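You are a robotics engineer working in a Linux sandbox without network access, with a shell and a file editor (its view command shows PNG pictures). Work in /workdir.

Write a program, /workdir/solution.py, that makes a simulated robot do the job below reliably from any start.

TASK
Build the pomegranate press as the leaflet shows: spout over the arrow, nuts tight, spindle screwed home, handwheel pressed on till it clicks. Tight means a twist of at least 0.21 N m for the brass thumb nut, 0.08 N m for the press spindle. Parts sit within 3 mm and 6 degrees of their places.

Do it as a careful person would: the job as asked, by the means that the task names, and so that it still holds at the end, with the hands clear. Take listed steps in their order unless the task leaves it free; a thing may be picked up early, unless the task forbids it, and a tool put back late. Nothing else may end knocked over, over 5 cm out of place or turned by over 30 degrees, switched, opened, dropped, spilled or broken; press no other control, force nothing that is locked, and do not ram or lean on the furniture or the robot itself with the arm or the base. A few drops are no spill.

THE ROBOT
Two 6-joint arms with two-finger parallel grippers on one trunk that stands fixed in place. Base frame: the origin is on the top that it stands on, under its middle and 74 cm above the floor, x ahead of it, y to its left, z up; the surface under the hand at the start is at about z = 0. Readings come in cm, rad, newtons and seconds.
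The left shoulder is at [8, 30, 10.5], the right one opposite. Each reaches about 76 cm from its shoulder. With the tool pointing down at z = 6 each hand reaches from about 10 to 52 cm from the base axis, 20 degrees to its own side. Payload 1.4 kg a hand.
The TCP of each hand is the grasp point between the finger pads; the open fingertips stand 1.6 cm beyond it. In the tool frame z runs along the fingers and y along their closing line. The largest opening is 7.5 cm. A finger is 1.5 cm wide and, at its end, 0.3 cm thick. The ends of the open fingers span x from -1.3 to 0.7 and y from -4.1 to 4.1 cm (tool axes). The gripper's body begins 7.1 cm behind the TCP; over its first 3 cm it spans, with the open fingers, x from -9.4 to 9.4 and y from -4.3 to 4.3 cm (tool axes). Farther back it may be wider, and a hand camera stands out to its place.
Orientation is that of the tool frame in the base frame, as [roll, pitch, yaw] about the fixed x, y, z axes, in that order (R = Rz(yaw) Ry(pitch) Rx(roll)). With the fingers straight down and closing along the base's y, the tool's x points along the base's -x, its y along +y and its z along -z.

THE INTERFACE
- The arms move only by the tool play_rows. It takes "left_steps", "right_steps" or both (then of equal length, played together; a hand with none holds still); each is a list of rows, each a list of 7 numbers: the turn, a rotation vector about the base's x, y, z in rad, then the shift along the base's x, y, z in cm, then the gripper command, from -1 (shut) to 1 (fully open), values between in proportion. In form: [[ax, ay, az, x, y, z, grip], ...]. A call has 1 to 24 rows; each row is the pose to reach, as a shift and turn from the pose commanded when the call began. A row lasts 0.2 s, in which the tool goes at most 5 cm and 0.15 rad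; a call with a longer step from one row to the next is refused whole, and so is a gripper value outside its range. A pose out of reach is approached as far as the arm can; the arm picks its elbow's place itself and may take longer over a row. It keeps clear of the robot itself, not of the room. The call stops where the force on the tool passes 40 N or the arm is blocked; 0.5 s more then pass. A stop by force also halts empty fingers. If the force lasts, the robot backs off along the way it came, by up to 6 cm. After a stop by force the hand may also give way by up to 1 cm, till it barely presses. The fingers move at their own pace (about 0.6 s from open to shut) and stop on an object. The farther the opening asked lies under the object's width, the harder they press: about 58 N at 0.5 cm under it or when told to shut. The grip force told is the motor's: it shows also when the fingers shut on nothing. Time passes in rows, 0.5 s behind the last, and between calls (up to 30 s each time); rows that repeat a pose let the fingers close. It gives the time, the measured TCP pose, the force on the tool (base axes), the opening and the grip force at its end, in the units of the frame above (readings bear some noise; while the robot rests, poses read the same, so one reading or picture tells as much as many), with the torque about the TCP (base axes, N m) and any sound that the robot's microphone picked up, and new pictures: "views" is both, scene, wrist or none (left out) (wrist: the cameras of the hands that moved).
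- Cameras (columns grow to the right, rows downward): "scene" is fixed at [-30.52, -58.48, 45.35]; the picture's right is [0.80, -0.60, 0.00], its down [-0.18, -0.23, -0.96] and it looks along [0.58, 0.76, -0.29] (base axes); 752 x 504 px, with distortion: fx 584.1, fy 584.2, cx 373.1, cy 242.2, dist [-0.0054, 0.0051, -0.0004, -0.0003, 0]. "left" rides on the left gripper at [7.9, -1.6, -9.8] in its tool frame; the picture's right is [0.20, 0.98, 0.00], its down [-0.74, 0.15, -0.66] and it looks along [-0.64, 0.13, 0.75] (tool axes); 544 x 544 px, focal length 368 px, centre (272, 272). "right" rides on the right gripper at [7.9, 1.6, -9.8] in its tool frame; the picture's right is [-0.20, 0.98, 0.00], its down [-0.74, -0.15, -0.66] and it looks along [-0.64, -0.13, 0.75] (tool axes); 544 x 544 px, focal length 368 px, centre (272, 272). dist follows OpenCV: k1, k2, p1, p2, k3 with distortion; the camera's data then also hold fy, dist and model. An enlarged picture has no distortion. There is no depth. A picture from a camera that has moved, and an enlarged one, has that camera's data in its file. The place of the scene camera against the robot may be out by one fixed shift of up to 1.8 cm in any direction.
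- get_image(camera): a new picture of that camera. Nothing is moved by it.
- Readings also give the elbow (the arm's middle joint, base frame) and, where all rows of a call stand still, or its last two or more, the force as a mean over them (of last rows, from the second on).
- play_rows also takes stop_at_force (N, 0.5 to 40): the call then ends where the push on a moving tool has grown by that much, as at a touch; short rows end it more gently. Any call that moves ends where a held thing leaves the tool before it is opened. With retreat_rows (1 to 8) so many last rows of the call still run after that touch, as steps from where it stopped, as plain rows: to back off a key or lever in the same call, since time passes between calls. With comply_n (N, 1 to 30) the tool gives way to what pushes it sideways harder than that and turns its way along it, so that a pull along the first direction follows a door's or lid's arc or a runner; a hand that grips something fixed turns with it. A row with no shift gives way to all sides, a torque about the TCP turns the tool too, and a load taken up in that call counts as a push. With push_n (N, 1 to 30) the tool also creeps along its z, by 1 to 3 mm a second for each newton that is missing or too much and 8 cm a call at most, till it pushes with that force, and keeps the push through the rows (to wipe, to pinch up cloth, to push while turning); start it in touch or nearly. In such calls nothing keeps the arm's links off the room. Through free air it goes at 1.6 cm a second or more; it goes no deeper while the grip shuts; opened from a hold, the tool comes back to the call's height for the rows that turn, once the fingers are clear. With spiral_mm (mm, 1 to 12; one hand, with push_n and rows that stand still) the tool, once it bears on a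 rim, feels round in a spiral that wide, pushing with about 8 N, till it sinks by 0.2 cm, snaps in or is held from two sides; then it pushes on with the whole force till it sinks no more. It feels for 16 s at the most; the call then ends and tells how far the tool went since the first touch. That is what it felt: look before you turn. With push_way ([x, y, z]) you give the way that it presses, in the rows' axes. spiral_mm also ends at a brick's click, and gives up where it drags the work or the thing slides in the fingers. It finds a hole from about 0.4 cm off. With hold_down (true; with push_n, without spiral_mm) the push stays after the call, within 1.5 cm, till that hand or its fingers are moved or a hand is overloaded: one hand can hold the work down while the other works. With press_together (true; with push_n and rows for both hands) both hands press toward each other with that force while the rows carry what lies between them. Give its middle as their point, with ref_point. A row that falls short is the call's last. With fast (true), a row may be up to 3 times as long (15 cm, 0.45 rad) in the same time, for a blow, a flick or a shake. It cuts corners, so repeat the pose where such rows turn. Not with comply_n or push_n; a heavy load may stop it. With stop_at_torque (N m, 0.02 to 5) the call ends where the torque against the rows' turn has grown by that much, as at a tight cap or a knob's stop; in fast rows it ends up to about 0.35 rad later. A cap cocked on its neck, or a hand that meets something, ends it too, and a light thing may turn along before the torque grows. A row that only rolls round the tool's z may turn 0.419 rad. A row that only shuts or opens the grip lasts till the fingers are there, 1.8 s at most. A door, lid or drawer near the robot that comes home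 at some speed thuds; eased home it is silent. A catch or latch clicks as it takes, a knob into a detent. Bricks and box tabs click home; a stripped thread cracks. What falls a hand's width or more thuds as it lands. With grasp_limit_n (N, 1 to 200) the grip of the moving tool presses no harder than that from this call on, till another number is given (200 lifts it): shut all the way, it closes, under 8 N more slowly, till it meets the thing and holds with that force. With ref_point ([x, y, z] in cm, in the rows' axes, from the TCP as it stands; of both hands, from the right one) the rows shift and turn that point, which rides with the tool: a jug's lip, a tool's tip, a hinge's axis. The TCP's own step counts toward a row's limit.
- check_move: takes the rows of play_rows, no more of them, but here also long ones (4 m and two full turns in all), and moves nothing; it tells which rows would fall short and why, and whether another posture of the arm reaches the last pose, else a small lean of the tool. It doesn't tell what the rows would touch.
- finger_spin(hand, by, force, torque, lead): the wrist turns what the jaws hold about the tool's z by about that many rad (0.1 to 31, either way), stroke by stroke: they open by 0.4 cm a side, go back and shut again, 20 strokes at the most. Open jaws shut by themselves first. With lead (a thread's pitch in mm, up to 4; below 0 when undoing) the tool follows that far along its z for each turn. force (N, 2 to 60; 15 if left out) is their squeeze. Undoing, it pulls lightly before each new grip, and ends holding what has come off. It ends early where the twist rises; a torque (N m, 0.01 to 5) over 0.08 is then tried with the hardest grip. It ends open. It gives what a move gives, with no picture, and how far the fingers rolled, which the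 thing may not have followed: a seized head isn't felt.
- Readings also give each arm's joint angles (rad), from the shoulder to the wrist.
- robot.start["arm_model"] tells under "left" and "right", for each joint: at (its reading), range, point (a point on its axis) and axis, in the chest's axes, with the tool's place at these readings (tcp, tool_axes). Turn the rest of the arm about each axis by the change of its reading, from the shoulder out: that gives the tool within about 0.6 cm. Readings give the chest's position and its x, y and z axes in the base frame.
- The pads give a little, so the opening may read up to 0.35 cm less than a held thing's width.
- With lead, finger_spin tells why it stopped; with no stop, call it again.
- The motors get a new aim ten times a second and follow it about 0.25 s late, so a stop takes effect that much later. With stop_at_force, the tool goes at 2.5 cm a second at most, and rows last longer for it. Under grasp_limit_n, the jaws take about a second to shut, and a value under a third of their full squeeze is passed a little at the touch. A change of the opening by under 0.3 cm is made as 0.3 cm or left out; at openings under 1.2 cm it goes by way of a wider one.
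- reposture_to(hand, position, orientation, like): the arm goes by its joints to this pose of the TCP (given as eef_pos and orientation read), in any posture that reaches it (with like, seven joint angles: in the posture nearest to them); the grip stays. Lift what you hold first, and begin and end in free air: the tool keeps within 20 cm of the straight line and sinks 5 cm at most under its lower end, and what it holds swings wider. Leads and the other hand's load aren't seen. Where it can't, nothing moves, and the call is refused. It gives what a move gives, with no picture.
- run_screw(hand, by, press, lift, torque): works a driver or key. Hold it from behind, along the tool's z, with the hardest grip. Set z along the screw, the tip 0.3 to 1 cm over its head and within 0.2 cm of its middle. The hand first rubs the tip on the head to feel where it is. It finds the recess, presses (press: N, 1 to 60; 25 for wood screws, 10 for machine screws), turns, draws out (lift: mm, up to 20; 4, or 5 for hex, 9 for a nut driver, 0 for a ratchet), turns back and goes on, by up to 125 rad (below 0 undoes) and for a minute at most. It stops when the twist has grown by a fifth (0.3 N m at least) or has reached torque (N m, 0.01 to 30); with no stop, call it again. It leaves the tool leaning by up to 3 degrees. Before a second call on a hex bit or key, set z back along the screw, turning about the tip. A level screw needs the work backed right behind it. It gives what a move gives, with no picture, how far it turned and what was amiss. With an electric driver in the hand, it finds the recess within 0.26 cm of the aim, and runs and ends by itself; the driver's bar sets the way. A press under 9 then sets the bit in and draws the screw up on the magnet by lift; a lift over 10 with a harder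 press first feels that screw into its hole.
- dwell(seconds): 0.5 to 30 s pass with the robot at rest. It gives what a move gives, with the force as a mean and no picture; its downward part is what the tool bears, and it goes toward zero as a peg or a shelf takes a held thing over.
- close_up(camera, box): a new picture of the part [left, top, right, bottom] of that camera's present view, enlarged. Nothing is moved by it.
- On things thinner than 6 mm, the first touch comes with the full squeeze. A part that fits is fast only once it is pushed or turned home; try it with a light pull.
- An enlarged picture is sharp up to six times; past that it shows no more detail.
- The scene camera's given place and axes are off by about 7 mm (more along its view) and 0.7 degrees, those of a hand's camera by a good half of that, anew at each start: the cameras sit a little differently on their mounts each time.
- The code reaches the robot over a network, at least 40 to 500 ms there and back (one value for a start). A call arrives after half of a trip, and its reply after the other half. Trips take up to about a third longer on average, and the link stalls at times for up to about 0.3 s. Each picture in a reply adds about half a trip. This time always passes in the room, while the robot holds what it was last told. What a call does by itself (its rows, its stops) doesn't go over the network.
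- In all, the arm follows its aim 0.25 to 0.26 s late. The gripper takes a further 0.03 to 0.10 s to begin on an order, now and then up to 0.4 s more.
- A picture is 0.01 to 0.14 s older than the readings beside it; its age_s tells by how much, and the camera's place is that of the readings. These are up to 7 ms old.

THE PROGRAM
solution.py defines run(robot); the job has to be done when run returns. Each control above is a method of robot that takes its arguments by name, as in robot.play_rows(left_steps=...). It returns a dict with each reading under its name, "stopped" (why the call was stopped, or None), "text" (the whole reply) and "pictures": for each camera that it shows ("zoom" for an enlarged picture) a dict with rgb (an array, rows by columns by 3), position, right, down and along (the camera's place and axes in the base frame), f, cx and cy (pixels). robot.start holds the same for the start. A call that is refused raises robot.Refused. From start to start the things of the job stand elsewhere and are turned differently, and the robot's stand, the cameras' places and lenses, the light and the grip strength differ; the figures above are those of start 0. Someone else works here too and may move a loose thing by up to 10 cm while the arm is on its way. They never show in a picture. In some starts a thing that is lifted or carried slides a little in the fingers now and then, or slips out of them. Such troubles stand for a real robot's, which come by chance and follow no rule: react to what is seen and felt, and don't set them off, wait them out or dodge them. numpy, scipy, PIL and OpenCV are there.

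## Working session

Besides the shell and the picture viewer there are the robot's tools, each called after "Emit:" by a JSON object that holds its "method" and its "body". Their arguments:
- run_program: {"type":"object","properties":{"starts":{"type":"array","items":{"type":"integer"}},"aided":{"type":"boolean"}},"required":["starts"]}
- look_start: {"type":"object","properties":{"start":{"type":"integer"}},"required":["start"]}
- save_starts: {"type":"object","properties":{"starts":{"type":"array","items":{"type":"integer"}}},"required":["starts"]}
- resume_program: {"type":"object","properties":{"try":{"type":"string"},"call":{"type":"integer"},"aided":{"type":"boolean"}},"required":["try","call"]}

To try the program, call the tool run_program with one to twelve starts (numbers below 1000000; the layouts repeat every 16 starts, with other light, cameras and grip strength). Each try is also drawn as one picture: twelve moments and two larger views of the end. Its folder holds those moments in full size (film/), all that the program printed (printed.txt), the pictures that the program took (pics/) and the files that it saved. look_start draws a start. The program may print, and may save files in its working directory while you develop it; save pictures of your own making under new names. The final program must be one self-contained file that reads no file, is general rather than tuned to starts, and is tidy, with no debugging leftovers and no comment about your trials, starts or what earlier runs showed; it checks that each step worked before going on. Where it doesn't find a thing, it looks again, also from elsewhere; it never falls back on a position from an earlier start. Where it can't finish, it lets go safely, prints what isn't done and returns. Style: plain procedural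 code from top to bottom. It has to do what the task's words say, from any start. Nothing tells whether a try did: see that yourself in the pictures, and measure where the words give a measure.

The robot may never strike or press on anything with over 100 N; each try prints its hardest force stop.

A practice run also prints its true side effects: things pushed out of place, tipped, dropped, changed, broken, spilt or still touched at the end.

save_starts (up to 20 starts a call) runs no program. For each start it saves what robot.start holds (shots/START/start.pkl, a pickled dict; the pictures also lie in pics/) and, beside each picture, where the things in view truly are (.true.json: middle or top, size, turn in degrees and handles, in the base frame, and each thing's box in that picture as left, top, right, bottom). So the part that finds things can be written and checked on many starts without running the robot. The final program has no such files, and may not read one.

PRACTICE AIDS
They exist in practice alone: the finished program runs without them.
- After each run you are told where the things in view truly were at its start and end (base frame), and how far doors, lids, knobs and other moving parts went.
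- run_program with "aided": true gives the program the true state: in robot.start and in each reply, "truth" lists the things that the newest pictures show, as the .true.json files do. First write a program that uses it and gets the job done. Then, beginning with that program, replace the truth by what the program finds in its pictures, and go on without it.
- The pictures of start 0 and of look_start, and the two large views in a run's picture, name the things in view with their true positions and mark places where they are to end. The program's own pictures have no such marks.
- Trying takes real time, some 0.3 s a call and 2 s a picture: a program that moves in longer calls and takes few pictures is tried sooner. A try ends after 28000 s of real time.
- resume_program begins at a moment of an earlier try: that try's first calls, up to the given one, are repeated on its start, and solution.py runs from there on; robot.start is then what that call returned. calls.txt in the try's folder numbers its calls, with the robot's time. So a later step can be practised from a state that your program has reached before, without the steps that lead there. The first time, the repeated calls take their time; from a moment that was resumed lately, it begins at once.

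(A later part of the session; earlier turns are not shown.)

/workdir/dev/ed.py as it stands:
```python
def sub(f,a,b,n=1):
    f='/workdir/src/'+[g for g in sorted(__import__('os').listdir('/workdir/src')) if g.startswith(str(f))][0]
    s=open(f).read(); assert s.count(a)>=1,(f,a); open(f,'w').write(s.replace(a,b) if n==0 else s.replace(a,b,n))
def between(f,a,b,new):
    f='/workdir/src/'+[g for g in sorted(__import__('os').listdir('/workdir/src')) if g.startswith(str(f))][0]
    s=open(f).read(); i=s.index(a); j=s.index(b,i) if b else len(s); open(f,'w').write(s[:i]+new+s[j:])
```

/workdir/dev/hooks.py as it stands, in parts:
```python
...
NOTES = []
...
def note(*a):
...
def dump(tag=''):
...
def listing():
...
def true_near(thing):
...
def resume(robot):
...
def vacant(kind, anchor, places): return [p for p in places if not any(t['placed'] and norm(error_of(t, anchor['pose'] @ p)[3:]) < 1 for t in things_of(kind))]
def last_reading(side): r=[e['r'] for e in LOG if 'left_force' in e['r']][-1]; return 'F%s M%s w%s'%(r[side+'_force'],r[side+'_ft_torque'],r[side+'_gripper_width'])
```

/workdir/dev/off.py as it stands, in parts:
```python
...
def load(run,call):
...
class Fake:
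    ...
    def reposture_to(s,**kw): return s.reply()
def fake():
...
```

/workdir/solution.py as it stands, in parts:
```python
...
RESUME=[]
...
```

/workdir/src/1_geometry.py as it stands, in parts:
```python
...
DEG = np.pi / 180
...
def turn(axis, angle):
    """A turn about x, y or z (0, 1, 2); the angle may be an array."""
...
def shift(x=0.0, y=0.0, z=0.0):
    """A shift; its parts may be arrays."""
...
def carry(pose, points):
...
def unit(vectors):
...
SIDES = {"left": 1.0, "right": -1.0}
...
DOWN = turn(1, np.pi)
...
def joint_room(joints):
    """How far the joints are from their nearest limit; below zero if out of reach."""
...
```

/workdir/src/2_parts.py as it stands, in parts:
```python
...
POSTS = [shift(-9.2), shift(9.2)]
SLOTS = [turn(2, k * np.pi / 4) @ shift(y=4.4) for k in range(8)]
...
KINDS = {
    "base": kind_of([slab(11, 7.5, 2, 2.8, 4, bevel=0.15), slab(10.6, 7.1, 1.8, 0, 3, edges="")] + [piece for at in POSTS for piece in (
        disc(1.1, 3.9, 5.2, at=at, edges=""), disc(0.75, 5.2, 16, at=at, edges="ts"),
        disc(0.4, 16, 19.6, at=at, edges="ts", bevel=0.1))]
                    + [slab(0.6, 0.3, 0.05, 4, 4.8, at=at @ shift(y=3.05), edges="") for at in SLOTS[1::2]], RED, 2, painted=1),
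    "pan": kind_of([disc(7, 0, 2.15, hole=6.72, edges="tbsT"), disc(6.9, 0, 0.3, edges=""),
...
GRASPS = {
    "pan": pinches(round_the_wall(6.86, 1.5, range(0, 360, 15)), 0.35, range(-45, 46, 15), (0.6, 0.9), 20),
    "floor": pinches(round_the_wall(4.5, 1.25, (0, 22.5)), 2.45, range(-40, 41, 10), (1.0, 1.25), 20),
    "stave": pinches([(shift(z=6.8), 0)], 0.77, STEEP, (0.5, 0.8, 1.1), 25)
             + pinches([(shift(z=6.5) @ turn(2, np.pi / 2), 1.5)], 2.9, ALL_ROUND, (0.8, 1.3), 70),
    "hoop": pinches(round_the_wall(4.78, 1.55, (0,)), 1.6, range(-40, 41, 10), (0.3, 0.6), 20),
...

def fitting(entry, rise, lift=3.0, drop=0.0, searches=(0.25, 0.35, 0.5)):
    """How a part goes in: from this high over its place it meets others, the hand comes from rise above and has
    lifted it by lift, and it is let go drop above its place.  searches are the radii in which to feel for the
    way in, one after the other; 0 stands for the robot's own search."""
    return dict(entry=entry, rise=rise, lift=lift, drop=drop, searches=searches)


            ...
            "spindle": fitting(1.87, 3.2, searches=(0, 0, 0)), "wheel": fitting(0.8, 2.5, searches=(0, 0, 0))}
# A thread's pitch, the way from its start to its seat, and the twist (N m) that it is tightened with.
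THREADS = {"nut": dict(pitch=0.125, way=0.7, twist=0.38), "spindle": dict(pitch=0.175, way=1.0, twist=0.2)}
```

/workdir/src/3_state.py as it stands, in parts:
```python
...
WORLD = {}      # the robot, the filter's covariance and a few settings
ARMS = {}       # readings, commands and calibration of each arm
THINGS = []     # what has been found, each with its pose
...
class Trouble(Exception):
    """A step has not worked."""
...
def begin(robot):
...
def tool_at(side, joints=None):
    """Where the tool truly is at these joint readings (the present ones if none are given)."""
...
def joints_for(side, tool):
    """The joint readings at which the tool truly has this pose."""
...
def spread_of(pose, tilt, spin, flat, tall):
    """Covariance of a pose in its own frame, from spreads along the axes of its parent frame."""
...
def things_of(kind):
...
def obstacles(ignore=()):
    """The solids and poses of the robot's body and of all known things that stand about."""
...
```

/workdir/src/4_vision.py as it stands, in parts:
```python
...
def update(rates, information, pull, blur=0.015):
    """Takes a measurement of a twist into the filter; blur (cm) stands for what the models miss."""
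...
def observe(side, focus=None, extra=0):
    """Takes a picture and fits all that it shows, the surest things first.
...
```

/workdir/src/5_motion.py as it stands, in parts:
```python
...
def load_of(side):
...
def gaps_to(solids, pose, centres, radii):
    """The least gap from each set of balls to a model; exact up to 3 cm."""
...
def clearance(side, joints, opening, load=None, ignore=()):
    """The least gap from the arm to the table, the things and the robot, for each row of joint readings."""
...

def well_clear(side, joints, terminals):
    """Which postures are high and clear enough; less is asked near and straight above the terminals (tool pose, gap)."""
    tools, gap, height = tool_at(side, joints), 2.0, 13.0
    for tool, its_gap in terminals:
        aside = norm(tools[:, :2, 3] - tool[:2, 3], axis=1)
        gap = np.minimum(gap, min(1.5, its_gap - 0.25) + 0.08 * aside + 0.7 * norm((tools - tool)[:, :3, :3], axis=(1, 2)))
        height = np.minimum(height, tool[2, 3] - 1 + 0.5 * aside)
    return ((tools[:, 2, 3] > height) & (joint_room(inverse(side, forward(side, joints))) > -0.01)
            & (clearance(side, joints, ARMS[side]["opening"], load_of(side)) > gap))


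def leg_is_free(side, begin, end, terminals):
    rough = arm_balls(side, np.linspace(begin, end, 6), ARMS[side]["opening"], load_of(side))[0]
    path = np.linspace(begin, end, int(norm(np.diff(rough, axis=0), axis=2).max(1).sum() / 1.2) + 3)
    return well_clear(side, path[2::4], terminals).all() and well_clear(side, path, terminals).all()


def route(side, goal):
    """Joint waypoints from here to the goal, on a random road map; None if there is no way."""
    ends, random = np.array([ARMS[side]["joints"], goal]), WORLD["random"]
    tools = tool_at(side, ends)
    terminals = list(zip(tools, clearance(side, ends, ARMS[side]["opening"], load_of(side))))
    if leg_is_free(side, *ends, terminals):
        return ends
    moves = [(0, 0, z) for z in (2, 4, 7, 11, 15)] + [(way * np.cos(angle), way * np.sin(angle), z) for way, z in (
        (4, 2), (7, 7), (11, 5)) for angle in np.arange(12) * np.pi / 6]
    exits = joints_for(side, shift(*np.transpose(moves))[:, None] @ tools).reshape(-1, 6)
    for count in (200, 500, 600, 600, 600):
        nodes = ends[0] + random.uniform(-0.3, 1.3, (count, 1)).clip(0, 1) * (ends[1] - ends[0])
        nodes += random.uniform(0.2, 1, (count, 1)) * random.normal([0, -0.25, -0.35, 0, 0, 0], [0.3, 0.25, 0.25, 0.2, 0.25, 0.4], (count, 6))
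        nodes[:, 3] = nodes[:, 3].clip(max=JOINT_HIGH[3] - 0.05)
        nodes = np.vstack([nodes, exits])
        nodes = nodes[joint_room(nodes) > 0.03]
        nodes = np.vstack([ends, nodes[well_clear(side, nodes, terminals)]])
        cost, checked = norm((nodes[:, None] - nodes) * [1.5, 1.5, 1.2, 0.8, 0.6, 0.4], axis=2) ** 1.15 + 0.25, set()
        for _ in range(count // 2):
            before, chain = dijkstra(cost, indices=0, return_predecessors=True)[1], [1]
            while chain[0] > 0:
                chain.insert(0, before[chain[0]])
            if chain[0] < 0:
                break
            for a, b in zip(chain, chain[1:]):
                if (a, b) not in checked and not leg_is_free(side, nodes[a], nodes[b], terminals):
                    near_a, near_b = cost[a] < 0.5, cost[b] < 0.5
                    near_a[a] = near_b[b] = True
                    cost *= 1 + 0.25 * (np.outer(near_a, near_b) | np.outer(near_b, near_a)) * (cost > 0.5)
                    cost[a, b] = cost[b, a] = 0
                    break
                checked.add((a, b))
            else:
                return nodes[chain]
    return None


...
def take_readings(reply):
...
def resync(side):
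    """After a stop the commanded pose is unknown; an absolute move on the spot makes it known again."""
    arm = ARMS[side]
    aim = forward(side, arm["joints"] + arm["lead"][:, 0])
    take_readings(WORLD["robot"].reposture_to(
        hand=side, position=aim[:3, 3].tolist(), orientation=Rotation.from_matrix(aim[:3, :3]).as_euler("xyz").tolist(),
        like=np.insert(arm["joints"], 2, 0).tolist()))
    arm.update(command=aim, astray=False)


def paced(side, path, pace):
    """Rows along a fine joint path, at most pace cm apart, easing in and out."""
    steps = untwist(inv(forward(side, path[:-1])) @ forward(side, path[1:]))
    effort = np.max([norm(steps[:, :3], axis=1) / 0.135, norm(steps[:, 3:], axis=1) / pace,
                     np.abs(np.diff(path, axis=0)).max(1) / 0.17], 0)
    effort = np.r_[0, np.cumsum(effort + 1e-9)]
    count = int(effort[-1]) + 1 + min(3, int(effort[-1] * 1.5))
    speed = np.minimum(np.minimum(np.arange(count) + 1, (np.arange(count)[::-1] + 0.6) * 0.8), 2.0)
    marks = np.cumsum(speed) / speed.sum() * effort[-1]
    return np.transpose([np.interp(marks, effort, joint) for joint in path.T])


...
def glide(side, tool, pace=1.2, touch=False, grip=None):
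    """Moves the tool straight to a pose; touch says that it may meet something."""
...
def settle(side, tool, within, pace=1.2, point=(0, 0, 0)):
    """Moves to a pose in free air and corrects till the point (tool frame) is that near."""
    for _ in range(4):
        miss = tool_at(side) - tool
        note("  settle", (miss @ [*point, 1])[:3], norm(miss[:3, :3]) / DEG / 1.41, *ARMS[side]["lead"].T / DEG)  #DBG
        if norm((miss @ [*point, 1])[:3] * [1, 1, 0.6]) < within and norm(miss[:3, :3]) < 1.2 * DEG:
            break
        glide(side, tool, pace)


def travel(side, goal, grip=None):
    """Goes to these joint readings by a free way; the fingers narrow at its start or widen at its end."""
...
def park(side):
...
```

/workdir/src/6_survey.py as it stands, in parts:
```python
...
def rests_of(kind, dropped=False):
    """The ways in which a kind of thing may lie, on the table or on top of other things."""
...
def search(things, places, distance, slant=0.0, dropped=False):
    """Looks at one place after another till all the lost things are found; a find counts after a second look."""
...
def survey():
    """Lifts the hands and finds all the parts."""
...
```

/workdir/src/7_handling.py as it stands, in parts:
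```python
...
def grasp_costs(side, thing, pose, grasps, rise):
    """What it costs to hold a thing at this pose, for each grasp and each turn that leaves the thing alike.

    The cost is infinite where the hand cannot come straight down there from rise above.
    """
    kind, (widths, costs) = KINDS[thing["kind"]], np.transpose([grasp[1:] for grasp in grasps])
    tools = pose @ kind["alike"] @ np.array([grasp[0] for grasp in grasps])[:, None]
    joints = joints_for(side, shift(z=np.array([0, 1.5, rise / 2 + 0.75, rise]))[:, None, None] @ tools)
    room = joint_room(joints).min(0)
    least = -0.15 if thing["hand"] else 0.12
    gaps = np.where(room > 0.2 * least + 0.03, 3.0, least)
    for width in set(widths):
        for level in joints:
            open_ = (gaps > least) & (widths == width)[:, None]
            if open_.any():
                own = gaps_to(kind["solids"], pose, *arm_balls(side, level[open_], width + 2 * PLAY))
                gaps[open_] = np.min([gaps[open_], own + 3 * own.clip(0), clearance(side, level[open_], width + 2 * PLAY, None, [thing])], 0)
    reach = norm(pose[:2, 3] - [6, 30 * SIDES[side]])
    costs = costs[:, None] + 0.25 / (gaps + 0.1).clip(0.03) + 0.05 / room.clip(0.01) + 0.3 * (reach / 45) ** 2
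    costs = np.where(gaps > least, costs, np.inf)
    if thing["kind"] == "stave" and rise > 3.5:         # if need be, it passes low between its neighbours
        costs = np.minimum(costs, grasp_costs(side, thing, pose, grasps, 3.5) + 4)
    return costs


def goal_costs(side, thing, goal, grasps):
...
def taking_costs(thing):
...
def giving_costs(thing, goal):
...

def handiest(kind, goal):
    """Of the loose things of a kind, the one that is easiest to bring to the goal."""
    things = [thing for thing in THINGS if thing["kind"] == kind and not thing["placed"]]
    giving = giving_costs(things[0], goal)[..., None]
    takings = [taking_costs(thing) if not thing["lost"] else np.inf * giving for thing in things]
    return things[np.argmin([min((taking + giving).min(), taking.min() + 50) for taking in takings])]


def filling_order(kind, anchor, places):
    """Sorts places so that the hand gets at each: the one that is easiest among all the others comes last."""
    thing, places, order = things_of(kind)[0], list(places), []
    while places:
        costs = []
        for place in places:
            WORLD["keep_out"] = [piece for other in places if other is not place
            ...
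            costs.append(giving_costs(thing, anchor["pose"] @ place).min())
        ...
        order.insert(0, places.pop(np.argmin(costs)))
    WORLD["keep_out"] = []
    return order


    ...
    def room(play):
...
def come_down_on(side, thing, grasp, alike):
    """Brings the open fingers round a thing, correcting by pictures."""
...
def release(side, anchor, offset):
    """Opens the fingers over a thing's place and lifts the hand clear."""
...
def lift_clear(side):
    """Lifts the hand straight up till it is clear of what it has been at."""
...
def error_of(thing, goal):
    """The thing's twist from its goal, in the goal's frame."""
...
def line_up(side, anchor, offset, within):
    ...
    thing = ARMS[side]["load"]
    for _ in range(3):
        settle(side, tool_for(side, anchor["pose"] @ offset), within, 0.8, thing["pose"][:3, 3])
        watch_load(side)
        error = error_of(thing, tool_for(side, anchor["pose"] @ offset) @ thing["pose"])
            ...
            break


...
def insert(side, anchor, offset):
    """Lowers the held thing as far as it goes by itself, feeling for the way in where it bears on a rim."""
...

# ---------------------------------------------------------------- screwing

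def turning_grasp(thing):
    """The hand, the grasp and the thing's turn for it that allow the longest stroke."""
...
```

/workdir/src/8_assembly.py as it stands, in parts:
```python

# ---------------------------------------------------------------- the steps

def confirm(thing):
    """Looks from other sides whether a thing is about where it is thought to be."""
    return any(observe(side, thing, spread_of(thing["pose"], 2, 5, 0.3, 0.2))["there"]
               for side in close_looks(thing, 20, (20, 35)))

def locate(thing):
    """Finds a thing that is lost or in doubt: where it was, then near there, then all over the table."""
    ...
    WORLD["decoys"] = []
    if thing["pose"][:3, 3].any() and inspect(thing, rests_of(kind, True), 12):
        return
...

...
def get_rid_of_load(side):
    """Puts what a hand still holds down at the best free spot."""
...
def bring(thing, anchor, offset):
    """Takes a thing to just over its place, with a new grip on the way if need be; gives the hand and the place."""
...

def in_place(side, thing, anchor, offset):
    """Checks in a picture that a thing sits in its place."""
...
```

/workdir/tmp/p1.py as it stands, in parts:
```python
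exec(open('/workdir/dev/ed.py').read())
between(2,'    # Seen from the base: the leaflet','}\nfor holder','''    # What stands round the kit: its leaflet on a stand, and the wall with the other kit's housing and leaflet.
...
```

```bash
cd /workdir && ls runs/011_start40 runs/008_start8 | head -40; grep -E "THINGS|plan" runs/021_start24/notes.txt | cut -c1-600; ls shots | head -30
```

```text
runs/008_start8:
calls.txt
film
film.png
log.pkl
notes.txt
pics
printed.txt
solution.py

runs/011_start40:
calls.txt
film
film.png
log.pkl
notes.txt
pics
printed.txt
solution.py
state.pkl
v0009.jpg
v0011.jpg
v0013.jpg
v0015.jpg
v0017.jpg
v0020.jpg
v0023.jpg
v0026.jpg
v0028.jpg
v0031.jpg
v0034.jpg
v0036.jpg
v0039.jpg
v0041.jpg
v0043.jpg
90: THINGS base 27.6 52.7 9.9 a-91; rack 20.0 23.6 1.0 a96; bar 42.6 53.4 0.8 a93; pan 6.9 63.9 1.2 a157; floor 41.9 72.3 0.7 a-3; hoop 35.7 33.8 1.1 a0; block 37.6 19.4 1.3 a-1; plunger 41.3 86.9 4.2 a0; wheel 58.4 85.7 1.1 a0; nut 38.7 54.2 0.8 a0; nut 36.4 11.9 0.8 a0; spindle 54.5 18.4 1.2 a41 L pics 40
0
1
10
11
12
13
14
15
2
3
4
5
6
7
8
9
```

```bash
cd /workdir && python - <<'E'
exec(open('/workdir/dev/ed.py').read())
between(2,'def fitting(','# A thread','''def fitting(entry, rise, lift=3.0, drop=0.0, guided=False):
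    """How a part goes in: from this high over its place it meets others, the hand comes from rise above and has
    lifted it by lift, and it is let go drop above its place.  A guided part goes on a pin or into a bore.

    searches are the radii in which to feel for the way in, one after the other; 0 stands for the robot's own search.
    within is how far from its place a picture may show it.
    """
    return dict(entry=entry, rise=rise, lift=lift, drop=drop, within=0.45 if guided else 0.28,
                searches=(0, 0, 0) if guided else (0.25, 0.35, 0.5))


FITTINGS = {"pan": fitting(0.7, 5), "floor": fitting(1.8, 5), "stave": fitting(1.35, 9, 9), "hoop": fitting(1.5, 3.5),
            "plunger": fitting(6.5, 8.5, 5), "bar": fitting(3.6, 4.8), "washer": fitting(1.9, 3.2, drop=0.7, guided=True),
            "nut": fitting(0.95, 2.5, guided=True), "spindle": fitting(1.87, 3.2, guided=True),
            "wheel": fitting(0.8, 2.5, guided=True)}
''')
sub(7,'''least = -0.15 if thing["hand"] else 0.12''','''least = -0.15 if thing["hand"] or thing["kind"] == "washer" else 0.12''')
sub(7,'''    gaps = np.where(room > 0.2 * least + 0.03, 3.0, least)''','''    gaps = np.where(room > (0 if thing["hand"] else 0.054), 3.0, least)''')
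between(5,'''    take_readings(WORLD["robot"].reposture_to(''','''def paced''','''    take_readings(WORLD["robot"].reposture_to(
        hand=side, position=aim[:3, 3].tolist(), orientation=Rotation.from_matrix(aim[:3, :3]).as_euler("xyz").tolist(),
        like=np.insert(arm["joints"], 2, 0).tolist()))
    arm.update(command=aim, astray=False)


''')
sub(7,'''# ---------------------------------------------------------------- screwing
''','''def draw_near(thing):
    """Draws a wheel that lies beyond any grasp toward the nearer arm, with the shut fingertips behind its rim."""
    side = "left" if thing["pose"][1, 3] > 0 else "right"
    out = unit(thing["pose"][:3, 3] * [1, 1, 0] - [6, 30 * SIDES[side], 0])
    heading = turn(2, np.arctan2(out[1], out[0]) + WORLD["random"].uniform(-4, 4) * DEG)
    holds = np.array([heading @ shift(-short, 0, 0.6) @ turn(1, -pitch * DEG) @ DOWN @ turn(2, roll * DEG) @ shift(z=-1.5)
                      for short in (2.0, 2.4, 2.8, 3.2) for pitch in range(30, 64, 3) for roll in (90, -90)])
    joints = joints_for(side, shift(z=np.array([0, 2.5]))[:, None] @ shift(*thing["pose"][:3, 3]) @ holds)
    usable = (joint_room(joints).min(0) > 0.06) & (clearance(side, np.nan_to_num(joints[0]), 0.0, None, [thing]) > 0.2)
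    balls, pulls = KINDS[thing["kind"]]["balls"], np.arange(1.0, 13)
    centres = carry(thing["pose"], balls[:, :3]) - pulls[:, None, None] * out
    free = np.min([gaps_to(solids, at, centres, balls[:, 3]) for solids, at in obstacles([thing])], 0) > 1
    if not usable.any() or not free[0]:
        raise Trouble("the hand cannot get at the " + thing["kind"])
    hold, pull = holds[np.argmax(usable)], shift(*-pulls[np.argmin(np.r_[free, False]) - 1] * out)
    travel(side, joints[1, np.argmax(usable)], 0)
    thing["doubt"] = True
    if not observe(side, thing, spread_of(thing["pose"], 0.3, 3, 0.2, 0.02))["there"]:
        raise Trouble("the " + thing["kind"] + " is not where it was")
    settle(side, shift(*thing["pose"][:3, 3] + [0, 0, 1.5]) @ hold, 0.2)
    observe(side, thing)
    tool = shift(*thing["pose"][:3, 3] - [0, 0, 0.45]) @ hold
    note("draw", tool[:3, 3], pull[:3, 3], ARMS[side]["joints"], true_near(thing))  #DBG
    glide(side, tool, 0.5, touch=True)
    glide(side, pull @ tool, 0.6, touch=True)
    glide(side, shift(z=5) @ pull @ tool, touch=True)
    thing.update(pose=pull @ thing["pose"], lost=True)


# ---------------------------------------------------------------- screwing and pressing
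''')
open('src/7_handling.py','a').write('''

def let_go(side, thing, width):
    """Opens the fingers round a thing that is fixed to the press, and lifts the hand clear."""
    if ARMS[side]["astray"]:
        resync(side)
    set_grip(side, width + 2.4, grasp_limit_n=200)
    observe(side, thing, spread_of(thing["pose"], 0.3, 0, 0.02, 0.1))
    lift_clear(side)


def tighten(thing):
    """Screws a thing down in light strokes, till two firm ones in a row no longer turn it; gives the hand."""
    side, grasp, alike = turning_grasp(thing)
    come_down_on(side, thing, grasp, alike)
    firmly, stuck = False, 0
    try:
        for _ in range(36):
            turned, stopped = stroke(side, thing, grasp, THREADS[thing["kind"]]["twist"] if firmly else 0.13, firmly)
            stuck = stuck + 1 if firmly and stopped and turned < 15 * DEG else 0
            firmly = stopped
            if stuck == 2:
                return side
        raise Trouble("the " + thing["kind"] + " does not get tight")
    finally:
        let_go(side, thing, grasp[1])


def has_clicked():
    return "snap" in WORLD["heard"] or "click" in WORLD["heard"]


def press_down(thing):
    """Grips a thing and presses it down harder and harder till it clicks; gives the hand."""
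    side, grasp, alike = plan_grasp(thing)
    come_down_on(side, thing, grasp, alike)
    try:
        if abs(set_grip(side, 0) - grasp[1]) > 0.5:
            raise Trouble("the fingers have not got the " + thing["kind"])
        for force in (10, 16, 21, 26, 30, 30):
            if not has_clicked():
                send_rows(side, [ARMS[side]["command"]] * 10, push_n=force, push_way=[0, 0, -1])
                note("push", force, last_reading(side))  #DBG
    finally:
        let_go(side, thing, grasp[1])
    return side
''')
sub(7,'''def handiest(kind, goal):''','''def plan_grasp(thing):
    """The hand, the grasp and the thing's turn for it that suit best to hold it where it is."""
    costs = taking_costs(thing)
    if not np.isfinite(costs).any():
        raise Trouble("the hand cannot get at the " + thing["kind"])
    side, grasp, alike = np.unravel_index(np.argmin(costs), costs.shape)
    return list(SIDES)[side], GRASPS[thing["kind"]][grasp], KINDS[thing["kind"]]["alike"][alike]


def handiest(kind, goal):''')
sub(7,'''not thing["placed"]]
    giving = giving_costs(things[0], goal)[..., None]''','''not thing["placed"]]
    if not things:
        raise Trouble("the " + kind + " is not to be found")
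    if len(things) == 1:
        return things[0]
    giving = giving_costs(things[0], goal)[..., None]''')
sub(7,'''    thing, places, order = things_of(kind)[0], list(places), []''','''    thing, places, order = handiest(kind, anchor["pose"] @ places[0]), list(places), []''')
sub(8,'''    if thing["pose"][:3, 3].any() and inspect(thing, rests_of(kind, True), 12):''','''    as_before = shift(*-thing["pose"][:2, 3]) @ thing["pose"]
    if thing["pose"][:3, 3].any() and inspect(thing, rests_of(kind, True) + [as_before], 12):''')
sub(8,'''    for _ in range(3):
        locate(thing)
        side, grasp''','''    for _ in range(4):
        locate(thing)
        if thing["kind"] == "wheel" and not np.isfinite(taking_costs(thing)).any():
            draw_near(thing)
            continue
        side, grasp''')
between(8,'def in_place(',None,'''def check_place(side, thing, anchor, offset):
    """Checks in a picture that a thing sits in its place."""
    if not (observe(side, thing)["there"] or confirm(thing)):
        thing["lost"] = True
        raise Trouble("the " + thing["kind"] + " is not to be seen in its place")
    error = error_of(thing, anchor["pose"] @ offset)
    note("RESULT", thing["kind"], error[:3] / DEG, error[3:], true_near(thing), true_near(anchor))  #DBG
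    if norm(error[3:]) > FITTINGS[thing["kind"]]["within"] or norm(error[:3]) > 5 * DEG:
        raise Trouble("the " + thing["kind"] + " does not sit in its place")


def set_in(thing, anchor, offset):
    """Sets a part into its place."""
    side, offset = bring(thing, anchor, offset)
    insert(side, anchor, offset)
    release(side, anchor, offset)
    check_place(side, thing, anchor, offset)


def put_on(thing, anchor, seat, way):
    """Sets a part on its thread or pin, this way short of its seat, unless it is on there already."""
    locate(thing)
    error = error_of(thing, anchor["pose"] @ seat)
    if norm(error[3:5]) > 0.6 or abs(error[5] - way / 2) > way / 2 + 0.45:
        WORLD["heard"] = ""
        set_in(thing, anchor, shift(z=way) @ seat)
        dump("put on " + thing["kind"])  #DBG


def screw_on(thing, anchor, seat):
    put_on(thing, anchor, seat, THREADS[thing["kind"]]["way"])
    check_place(tighten(thing), thing, anchor, seat)


def press_on(thing, anchor, seat):
    put_on(thing, anchor, seat, 0.17)
    if not has_clicked():
        check_place(press_down(thing), thing, anchor, seat)
    if not has_clicked():
        raise Trouble("the " + thing["kind"] + " has not clicked")


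def persist(step, kind, anchor, offset):
    """Does a step with a part of this kind; after a failure it frees the hands and tries again.  Gives the part."""
    for thing in things_of(kind):  #DBG
        if thing["placed"] and norm(error_of(thing, anchor["pose"] @ offset)[3:]) < 1.5:  #DBG
            return thing  #DBG
    thing = handiest(kind, anchor["pose"] @ offset)
    for tries_left in range(TRIES - 1, -1, -1):
        try:
            for side in SIDES:
                if ARMS[side]["load"]:
                    get_rid_of_load(side)
            step(thing, anchor, offset)
            thing["placed"] = True
            dump(thing["kind"])  #DBG
            return thing
        except (Trouble, ValueError, WORLD["robot"].Refused) as trouble:
            note("TROUBLE", trouble, true_near(thing), "" if isinstance(trouble, Trouble) else traceback.format_exc()[-700:])  #DBG
            dump("trouble")  #DBG
            if not tries_left:
                raise


def assemble(base):
    """The steps of the leaflet, in its order."""
    pan = persist(set_in, "pan", base, shift(z=4.08))
    floor = persist(set_in, "floor", pan, shift(z=0.35))
    slots = [slot @ shift(z=0.4) for slot in SLOTS]
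    slots = vacant("stave", floor, slots)  #DBG
    for slot in filling_order("stave", floor, slots):
        persist(set_in, "stave", floor, slot)
    persist(set_in, "hoop", floor, shift(z=6.4))
    persist(set_in, "plunger", floor, shift(z=1.82))
    bar = persist(set_in, "bar", base, shift(z=16))
    for post in POSTS:
        persist(set_in, "washer", base, post @ shift(z=17.65))
    for post in POSTS:
        persist(screw_on, "nut", base, post @ shift(z=17.98))
    spindle = persist(screw_on, "spindle", bar, shift(z=-1.28))
    persist(press_on, "wheel", spindle, shift(z=6.05))


def clear_hands():
    """Puts down what the hands still hold and takes them away from the press."""
    for side in SIDES:
        for _ in range(3):
            try:
                if ARMS[side]["load"]:
                    get_rid_of_load(side)
                park(side)
                break
            except (Trouble, ValueError, WORLD["robot"].Refused) as trouble:
                print("The", side, "hand is not clear yet:", trouble)


def run(robot):
    begin(robot)
    try:
        assemble(survey())
        print("The press is built.")
    except (Trouble, ValueError, robot.Refused) as trouble:
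        done = [thing["kind"] for thing in THINGS if thing["placed"]]
        print("Stopped, as {}. Not done: {}.".format(trouble, ", ".join(
            "{} x {}".format(count - done.count(kind), kind) for kind, count in KIT.items() if done.count(kind) < count)))
    clear_hands()
''')
sub(8,'''# ---------------------------------------------------------------- the steps
''','''# ---------------------------------------------------------------- the steps

KIT = dict(pan=1, floor=1, stave=8, hoop=1, plunger=1, bar=1, washer=2, nut=2, spindle=1, wheel=1)
TRIES = 6

''')
sub(7,'''    thing, places, order = handiest(kind, anchor["pose"] @ places[0]), list(places), []''','''    thing, places, order = dict(kind=kind, hand=None), list(places), []''')
sub(6,'''    WORLD["keep_out"] = []
    return base''','''    WORLD["keep_out"] = []
    listing(); dump("survey")  #DBG
    return base''')
E
cat > dev/full.py <<'E'
TRIES = 4
real_run = run
def run(robot):
    if RESUME:
        resume(robot); globals().update(begin=lambda robot: None, survey=lambda: things_of('base')[0])
    try: real_run(robot)
    finally:
        print('troubles', [n.split(' T[')[0].replace(' TROUBLE', '')[:60] for n in NOTES if 'TROUBLE' in n][:8]); dump('end')
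E
cat > tmp/s12.py <<'E'
exec(open('/workdir/dev/off.py').read())
def state(run): return int(sorted(glob.glob(f'/workdir/runs/{run}/state*.pkl'))[0][-8:-4])
run=sys.argv[1]; load(run,state(run)); F=fake(); NOTES[:]=[]; dump=lambda *a:0
base=things_of('base')[0]; things_of('leaflet')[0]['pose']=base['pose']@shift(float(sys.argv[2]),22.6)
real_set=set_grip
def set_grip(side,o,**k):
    if o==0 and sys._getframe(1).f_code.co_name in('stroke','press_down'): F.stop=2.6
    if o>0: F.stop=0
    return real_set(side,o,**k)
real_stroke=stroke; N=[0]
def stroke(*a):
    real_stroke(*a); N[0]+=1; a[1]['pose']=a[1]['pose']@shift(z=-0.15); return 0.1,True
real_send=send_rows
def send_rows(side,aims,**k):
    if k.get('push_n',0)>15: WORLD['heard']+='snap'
    return real_send(side,aims,**k)
def inspect(thing,*a): thing['lost']=False; return True
t0=time.time(); TRIES=2
try: assemble(base); clear_hands()
except Exception: print(traceback.format_exc()[-900:])
print('\n'.join(n[:200] for n in NOTES if any(k in n for k in('plan','turning','TROUBLE','draw')))); print(time.time()-t0, F.n)
E
(python tmp/s12.py 021_start24 -1.2 > tmp/o1.txt 2>&1 &  python tmp/s12.py 021_start29 -1.2 > tmp/o2.txt 2>&1; wait); cat tmp/o1.txt; grep -vE "stave" tmp/o2.txt
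```

```text
Traceback (most recent call last):
  File "/workdir/tmp/s12.py", line 19, in <module>
    try: assemble(base); clear_hands()
         ~~~~~~~~^^^^^^
  File "all", line 1948, in assemble
  File "all", line 1934, in persist
  File "all", line 1846, in get_rid_of_load
  File "all", line 1829, in set_down
  File "all", line 1599, in sink
  File "all", line 2060, in last_reading
IndexError: list index out of range

90: plan pan 0 1.42 0.57 grasp [-0.   -0.   -2.09  6.03 -3.28  2.1 ] False
99: TROUBLE the arm finds no free way  
21.619746208190918 90
Traceback (most recent call last):
  File "/workdir/tmp/s12.py", line 19, in <module>
    try: assemble(base); clear_hands()
         ~~~~~~~~^^^^^^
  File "all", line 1948, in assemble
  File "all", line 1935, in persist
  File "all", line 1896, in set_in
  File "all", line 1633, in insert
  File "all", line 1599, in sink
  File "all", line 2060, in last_reading
IndexError: list index out of range

50: plan pan 0 1.05 0.45 grasp [ 0.   -0.    3.14  0.17  6.86  2.1 ] False
6.722627878189087 101
```

```bash
cd /workdir && sed -i 's/dump=lambda \*a:0$/dump=lambda *a:0; last_reading=lambda s:""/' tmp/s12.py && sed -i 's/TRIES=2/TRIES=3/' tmp/s12.py && (python tmp/s12.py 021_start24 -1.2 > tmp/o1.txt 2>&1 &  python tmp/s12.py 021_start29 -1.2 > tmp/o2.txt 2>&1; wait); cat tmp/o1.txt; grep -vE "plan stave" tmp/o2.txt
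```

```text
Traceback (most recent call last):
  File "/workdir/tmp/s12.py", line 19, in <module>
    try: assemble(base); clear_hands()
         ~~~~~~~~^^^^^^
  File "all", line 1953, in assemble
  File "all", line 1935, in persist
  File "all", line 1895, in set_in
  File "all", line 1873, in bring
  File "all", line 1371, in plan
Trouble: the hand cannot get at the stave

90: plan pan 0 1.42 0.57 grasp [-0.   -0.   -2.09  6.03 -3.28  2.1 ] False
99: TROUBLE the arm finds no free way  
105: plan pan 0 1.59 0.81 grasp [-0.   -0.   -2.09  6.03 -3.28  2.1 ] False
120: plan floor 0 2.55 1.31 grasp [ 0.   -0.35  0.   -0.39  4.5   2.17] False
135: plan stave 0 4.12 1.46 grasp [ 0.55 -0.55  1.5  -0.   -0.6   7.04] False
150: plan stave 0 4.00 0.83 grasp [ 0.55 -0.55  1.5  -0.   -0.6   7.04] False
165: plan stave 0 2.27 0.84 grasp [ 0.   -0.52  0.   -0.42  0.    7.13] False
181: plan stave 0 6.05 2.15 grasp [ 0.   -0.52  0.   -0.42  0.    7.13] False
196: plan stave 0 6.27 2.17 grasp [ 0.   -0.52  0.   -0.42  0.    7.13] False
212: plan stave 0 6.56 4.92 grasp [ 0.   -0.35  0.   -0.36  0.    7.2 ] False
229: plan stave 0 7.32 4.77 grasp [ 0.   -0.17  0.   -0.28  0.    7.26] [11.59 50.93  0.  ]
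244: plan stave 0 1.71 0.64 grasp [ 0.   -0.35  0.   -0.36  0.    7.2 ] False
259: TROUBLE the hand cannot get at the stave  
259: TROUBLE the hand cannot get at the stave  
259: TROUBLE the hand cannot get at the stave  
54.3238263130188 1105
50: plan pan 0 1.05 0.45 grasp [ 0.   -0.    3.14  0.17  6.86  2.1 ] False
66: plan floor 0 1.64 0.63 grasp [ 0.03 -0.17  0.39 -1.93  4.07  2.23] False
221: plan hoop 0 2.07 1.04 grasp [ 0.   -0.    3.14  0.26  4.78  1.85] False
237: plan plunger 0 1.27 0.73 grasp [ 0.   -0.35  0.   -0.35  0.    5.39] False
253: plan bar 0 5.40 1.22 grasp [ 0.   -0.17  0.   -0.24  0.    1.82] False
269: plan washer 0 2.37 0.92 grasp [ 0.   -0.35  0.   -0.4   0.    1.26] False
284: plan washer 0 2.42 0.88 grasp [ 0.   -0.35  0.   -0.4   0.    1.26] False
300: plan nut 0 1.63 0.89 grasp [ 0.   -0.52  0.   -0.45  0.    1.78] False
315: turning 0 [ 0.   -0.52  0.   -0.45  0.    1.78] 4.00
338: plan nut 0 7.80 2.81 grasp [-0.   -2.44 -0.   -0.78  0.    0.14] [18.45 -5.23  1.38]
353: plan nut 1 2.15 1.10 grasp [ 0.   -1.05  0.   -0.6   0.    1.5 ] False
370: turning 0 [ 0.   -0.52  0.   -0.45  0.    1.78] 4.00
394: plan spindle 1 5.84 2.29 grasp [0.   1.05 0.   1.04 0.   5.79] [37.24  8.94  0.56]
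409: plan spindle 0 1.67 1.09 grasp [ 0.   -0.87  0.   -0.51  0.    5.37] False
427: turning 0 [ 0.   -0.52  0.   -0.42  0.    5.53] 4.00
450: plan wheel 0 1.98 1.10 grasp [ 0.   -0.52  0.   -0.51  0.    2.44] False
95.07830476760864 3031
```

```bash
cd /workdir && cat > tmp/s13.py <<'E'
exec(open('/workdir/dev/off.py').read())
def state(run): return int(sorted(glob.glob(f'/workdir/runs/{run}/state*.pkl'))[0][-8:-4])
run='021_start24'; load(run,state(run)); base=things_of('base')[0]
print({s:ARMS[s]['offsets']/DEG for s in SIDES})
st=things_of('stave')
for t in st: t['lost']=True
for t in st:
    t['lost']=False; c=taking_costs(t); print(t['pose'][:3,3], c.min((1,2)), np.isfinite(c).sum((1,2)))
    if not np.isfinite(c).any():
        for side in SIDES:
            G=GRASPS['stave']; tools=t['pose']@KINDS['stave']['alike']@np.array([g[0] for g in G])[:,None]
            J=joints_for(side,shift(z=np.array([0,1.5,2.5,3.5]))[:,None,None]@tools); room=joint_room(J).min(0)
            idx=np.argwhere(room>0.0); print(side,len(idx), room.max())
            for g,a in idx[:12]: print('  ',g,a,room[g,a],J[0,g,a],clearance(side,J[:,g,a],G[g][1]+0.56,None,[t]))
    t['lost']=True
E
python tmp/s13.py; python - <<'E'
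import json
for t in json.load(open('/workdir/shots/8/pics/000_scene.true.json')): print(t['name'],t.get('centre'),t.get('yaw'),end='; ')
E
```

```text
{'left': array([ 1.03,  0.21, -0.63, -4.67,  0.02,  0.1 ]), 'right': array([-0.61,  0.93, -1.5 , -0.36,  2.24,  3.76])}
[23.1  17.14  0.55] [0.82 1.11] [61 18]
[18.33 16.65  0.55] [0.83 1.27] [61 14]
[22.65 21.62  0.55] [1.49 1.46] [63 12]
[17.87 21.13  0.55] [2.66 2.15] [34  7]
[22.19 26.09  0.55] [2.1  3.05] [38  4]
[17.42 25.61  0.55] [2.83  inf] [16  0]
[21.74 30.57  0.55] [4.76  inf] [22  0]
[16.96 30.09  0.55] [inf inf] [0 0]
left 16 0.25638172418392324
   12 1 0.004841393490516266 [ 0.33 -0.61  2.45  1.4   1.57 -1.12] [2.83 3.   3.   3.  ]
   36 2 0.23586369376281935 [ 0.05 -1.18  2.82  1.07  1.65  0.14] [-4.   -4.   -3.53 -2.91]
   37 2 0.25638172418392324 [ 0.05 -1.18  2.8   1.09  1.65  0.15] [-3.92 -3.92 -3.03 -3.16]
   64 1 0.014712182592105938 [-0.06 -0.28  2.31  1.38  1.56  0.05] [-0.32  0.71  0.59  0.61]
   66 1 0.0767817893697822 [-0.05 -0.47  2.38  1.32  1.57  0.07] [-1.64 -0.5   0.33  0.64]
   67 1 0.06034274849326349 [-0.05 -0.46  2.36  1.34  1.57  0.07] [-1.23 -0.05  0.75  0.7 ]
   68 1 0.13509457827037497 [-0.04 -0.67  2.45  1.27  1.58  0.08] [-2.77 -1.75 -0.96 -0.13]
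   69 1 0.11825280588573839 [-0.04 -0.66  2.43  1.29  1.58  0.08] [-2.44 -1.35 -0.53  0.32]
   70 1 0.18726372048775963 [-0.01 -0.88  2.52  1.24  1.61  0.1 ] [-3.5  -2.79 -2.12 -1.37]
   71 1 0.17001323980740302 [-0.01 -0.87  2.5   1.25  1.61  0.1 ] [-3.31 -2.45 -1.73 -0.95]
   72 1 0.2297513210115698 [ 0.05 -1.1   2.59  1.22  1.65  0.14] [-3.55 -3.36 -2.95 -2.37]
   73 1 0.21199164397682257 [ 0.05 -1.09  2.57  1.24  1.65  0.15] [-3.54 -3.15 -2.65 -2.02]
right 9 0.9388400872627038
   27 0 0.9388400872627038 [ 1.34  0.77  1.16  0.38  1.27 -0.29] [-6.49 -5.72 -5.15 -4.65]
   28 0 0.9379982649363503 [ 1.34  0.76  1.17  0.38  1.27 -0.29] [-6.26 -5.47 -4.91 -4.39]
   29 0 0.9371512278374465 [ 1.34  0.75  1.17  0.39  1.27 -0.29] [-6.02 -5.22 -4.66 -4.13]
   30 0 0.8910200020510457 [ 1.33  0.67  1.46  0.01  1.23 -0.25] [-5.98 -5.37 -4.94 -4.54]
   31 0 0.8897129528262602 [ 1.33  0.66  1.47  0.01  1.22 -0.25] [-5.74 -5.12 -4.69 -4.28]
   32 0 0.8883952882044801 [ 1.32  0.64  1.47  0.01  1.22 -0.25] [-5.5  -4.86 -4.44 -4.02]
   33 0 0.8510175255881174 [ 1.31  0.63  1.67 -0.35  1.19 -0.19] [-5.47 -5.04 -4.75 -4.47]
   34 0 0.8492158282818696 [ 1.31  0.62  1.68 -0.35  1.18 -0.19] [-5.22 -4.78 -4.5  -4.21]
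   35 0 0.8473962746914891 [ 1.31  0.61  1.69 -0.35  1.18 -0.19] [-4.97 -4.51 -4.24 -3.95]Traceback (most recent call last):
  File "<stdin>", line 2, in <module>
TypeError: string indices must be integers, not 'str'
```

```bash
cd /workdir && python - <<'E'
exec(open('/workdir/dev/ed.py').read())
sub(7,'''        costs = np.minimum(costs, grasp_costs(side, thing, pose, grasps, 3.5) + 4)
''','''        costs = np.minimum(costs, grasp_costs(side, thing, pose, grasps, 3.5) + 4)
    if rise > 2.3 and pose is thing["pose"] and not np.isfinite(costs).any():
        costs = grasp_costs(side, thing, pose, grasps, 2.3) + 4
''')
s=open('tmp/s12.py').read()
s=s.replace("t0=time.time();","""real_route=route
def route(side,goal):
    r=real_route(side,goal)
    if r is None:
        ends=np.array([ARMS[side]['joints'],goal]); note('TROUBLE route',ends,tool_at(side,ends)[:,:3,3],clearance(side,ends,ARMS[side]['opening'],load_of(side)),joint_room(ends), well_clear(side,ends,list(zip(tool_at(side,ends),clearance(side,ends,ARMS[side]['opening'],load_of(side))))))
        pickle.dump(dict(THINGS=THINGS,ARMS=ARMS,WORLD={k:v for k,v in WORLD.items() if k!='robot'},goal=goal,side=side),open('/workdir/tmp/route.pkl','wb'))
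    return r
t0=time.time();""").replace("n[:200]","n[:400]")
open('tmp/s12.py','w').write(s)
E
(python tmp/s12.py 021_start24 -1.2 > tmp/o1.txt 2>&1 &  python tmp/s12.py 021_start25 1.7 > tmp/o2.txt 2>&1; wait); cat tmp/o1.txt; grep -vE "plan stave" tmp/o2.txt
```

```text
Traceback (most recent call last):
  File "/workdir/tmp/s12.py", line 26, in <module>
    try: assemble(base); clear_hands()
         ~~~~~~~~^^^^^^
  File "all", line 1954, in assemble
  File "all", line 1419, in filling_order
  File "all", line 1363, in giving_costs
  File "all", line 1326, in goal_costs
  File "all", line 1317, in grasp_costs
  File "all", line 1318, in grasp_costs
KeyError: 'pose'

90: plan pan 0 1.42 0.57 grasp [-0.   -0.   -2.09  6.03 -3.28  2.1 ] False
99: TROUBLE route [[-1.59  0.56  1.41  1.26  1.57 -0.93]
 [-0.94 -0.13  2.04  1.32  1.57  1.68]] [[ 2.25 68.36  5.12]
 [24.24 46.69 10.54]] [2.97 1.53] [0.28 0.21] [ True  True]
99: TROUBLE the arm finds no free way  
105: plan pan 0 1.59 0.81 grasp [-0.   -0.   -2.09  6.03 -3.28  2.1 ] False
120: plan floor 0 2.55 1.31 grasp [ 0.   -0.35  0.   -0.39  4.5   2.17] False
30.56754207611084 278
Traceback (most recent call last):
  File "/workdir/tmp/s12.py", line 26, in <module>
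    try: assemble(base); clear_hands()
         ~~~~~~~~^^^^^^
  File "all", line 1954, in assemble
  File "all", line 1419, in filling_order
  File "all", line 1363, in giving_costs
  File "all", line 1326, in goal_costs
  File "all", line 1317, in grasp_costs
  File "all", line 1318, in grasp_costs
KeyError: 'pose'

46: plan pan 0 1.27 0.51 grasp [ 0.   -0.    2.88  1.94  6.58  2.1 ] False
61: plan floor 0 1.72 0.61 grasp [ 0.03 -0.17  0.39 -1.93  4.07  2.23] False
3.7565689086914062 199
```

```bash
cd /workdir && python - <<'E'
exec(open('/workdir/dev/ed.py').read())
sub(7,'dict(kind=kind, hand=None)','dict(kind=kind, hand=None, pose=None)')
sub(5,'''def well_clear(side, joints, terminals):
    """Which postures are high and clear enough; less is asked near and straight above the terminals (tool pose, gap)."""
''','''def well_clear(side, joints, terminals, care):
    """Which postures are high and clear enough; less is asked near and straight above the terminals (tool pose, gap).

    care is the share of the usual gap that is asked for.
    """
''')
sub(5,'load_of(side)) > gap))','load_of(side)) > np.minimum(gap, care * gap)))')
sub(5,'def leg_is_free(side, begin, end, terminals):','def leg_is_free(side, begin, end, terminals, care):')
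sub(5,'well_clear(side, path[2::4], terminals).all() and well_clear(side, path, terminals).all()','well_clear(side, path[2::4], terminals, care).all() and well_clear(side, path, terminals, care).all()')
sub(5,'leg_is_free(side, *ends, terminals)','leg_is_free(side, *ends, terminals, 1)')
sub(5,'for count in (200, 500, 600, 600, 600):','for count, care in ((200, 1), (500, 1), (600, 0.85), (600, 0.7), (600, 0.6), (600, 0.5)):')
sub(5,'well_clear(side, nodes, terminals)]','well_clear(side, nodes, terminals, care)]')
sub(5,'nodes[a], nodes[b], terminals):','nodes[a], nodes[b], terminals, care):')
sub(5,'''            else:
                return nodes[chain]''','''            else:
                note("route care", care) if care < 1 else None  #DBG
                return nodes[chain]''')
s=open('tmp/s12.py').read()
s=s.replace(", well_clear(side,ends,list(zip(tool_at(side,ends),clearance(side,ends,ARMS[side]['opening'],load_of(side))))))",")").replace("'draw')","'draw','care')")
open('tmp/s12.py','w').write(s)
E
(python tmp/s12.py 021_start24 -1.2 > tmp/o1.txt 2>&1 &  python tmp/s12.py 021_start25 1.7 > tmp/o2.txt 2>&1; wait); cat tmp/o1.txt; grep -vE "plan stave" tmp/o2.txt
```

```text
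Traceback (most recent call last):
  File "/workdir/tmp/s12.py", line 26, in <module>
    try: assemble(base); clear_hands()
         ~~~~~~~~^^^^^^
  File "all", line 1959, in assemble
  File "all", line 1941, in persist
  File "all", line 1901, in set_in
  File "all", line 1879, in bring
  File "all", line 1377, in plan
Trouble: the hand cannot get at the stave

90: plan pan 0 1.42 0.57 grasp [-0.   -0.   -2.09  6.03 -3.28  2.1 ] False
99: route care 0.85
106: plan floor 0 2.56 1.31 grasp [ 0.   -0.35  0.   -0.39  4.5   2.17] False
121: plan stave 0 4.12 1.46 grasp [ 0.55 -0.55  1.5  -0.   -0.6   7.04] False
136: plan stave 0 4.00 0.82 grasp [ 0.55 -0.55  1.5  -0.   -0.6   7.04] False
151: plan stave 0 2.27 0.84 grasp [ 0.   -0.52  0.   -0.42  0.    7.13] False
167: plan stave 0 6.05 2.15 grasp [ 0.   -0.52  0.   -0.42  0.    7.13] False
182: plan stave 0 6.27 2.17 grasp [ 0.   -0.52  0.   -0.42  0.    7.13] False
198: plan stave 0 6.55 4.92 grasp [ 0.   -0.35  0.   -0.36  0.    7.2 ] False
215: plan stave 0 7.31 4.77 grasp [ 0.   -0.17  0.   -0.28  0.    7.26] [11.59 50.93  0.  ]
230: plan stave 0 1.71 0.64 grasp [ 0.   -0.35  0.   -0.36  0.    7.2 ] False
245: TROUBLE the hand cannot get at the stave  
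245: TROUBLE the hand cannot get at the stave  
245: TROUBLE the hand cannot get at the stave  
32.68241238594055 1044
46: plan pan 0 1.27 0.51 grasp [ 0.   -0.    2.88  1.94  6.58  2.1 ] False
61: plan floor 0 1.72 0.61 grasp [ 0.03 -0.17  0.39 -1.93  4.07  2.23] False
221: plan hoop 0 2.78 0.94 grasp [ 0.   -0.    3.14  0.26  4.78  1.85] False
236: plan plunger 0 1.14 0.50 grasp [ 0.   -0.35  0.   -0.35  0.    5.39] False
253: plan bar 0 4.50 1.52 grasp [0.   0.35 0.   2.23 0.   1.82] False
268: plan washer 1 3.13 0.90 grasp [ 0.   -0.7   0.   -0.76  0.    1.05] False
284: plan washer 1 2.53 0.91 grasp [ 0.   -0.52  0.   -0.59  0.    1.17] False
299: plan nut 0 2.09 1.12 grasp [0.   0.7  0.   0.26 0.   1.92] False
316: turning 0 [ 0.   -0.87  0.   -0.57  0.    1.61] 5.00
340: plan nut 0 10.17 4.20 grasp [-1.57 -0.    0.   -0.14  0.7   1.  ] [33.29 30.28  1.38]
355: plan nut 0 2.36 1.36 grasp [ 0.   -1.22  0.   -0.62  0.    1.4 ] False
371: turning 1 [ 0.   -0.87  0.   -0.57  0.    1.61] 5.00
395: plan spindle 1 3.94 2.20 grasp [-0.   -1.75 -0.   -0.46  0.    4.92] False
411: turning 0 [ 0.   -0.87  0.   -0.51  0.    5.37] 5.00
436: plan wheel 0 1.97 0.93 grasp [ 0.   -0.52  0.   -0.51  0.    2.44] False
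69.10311031341553 3139
```

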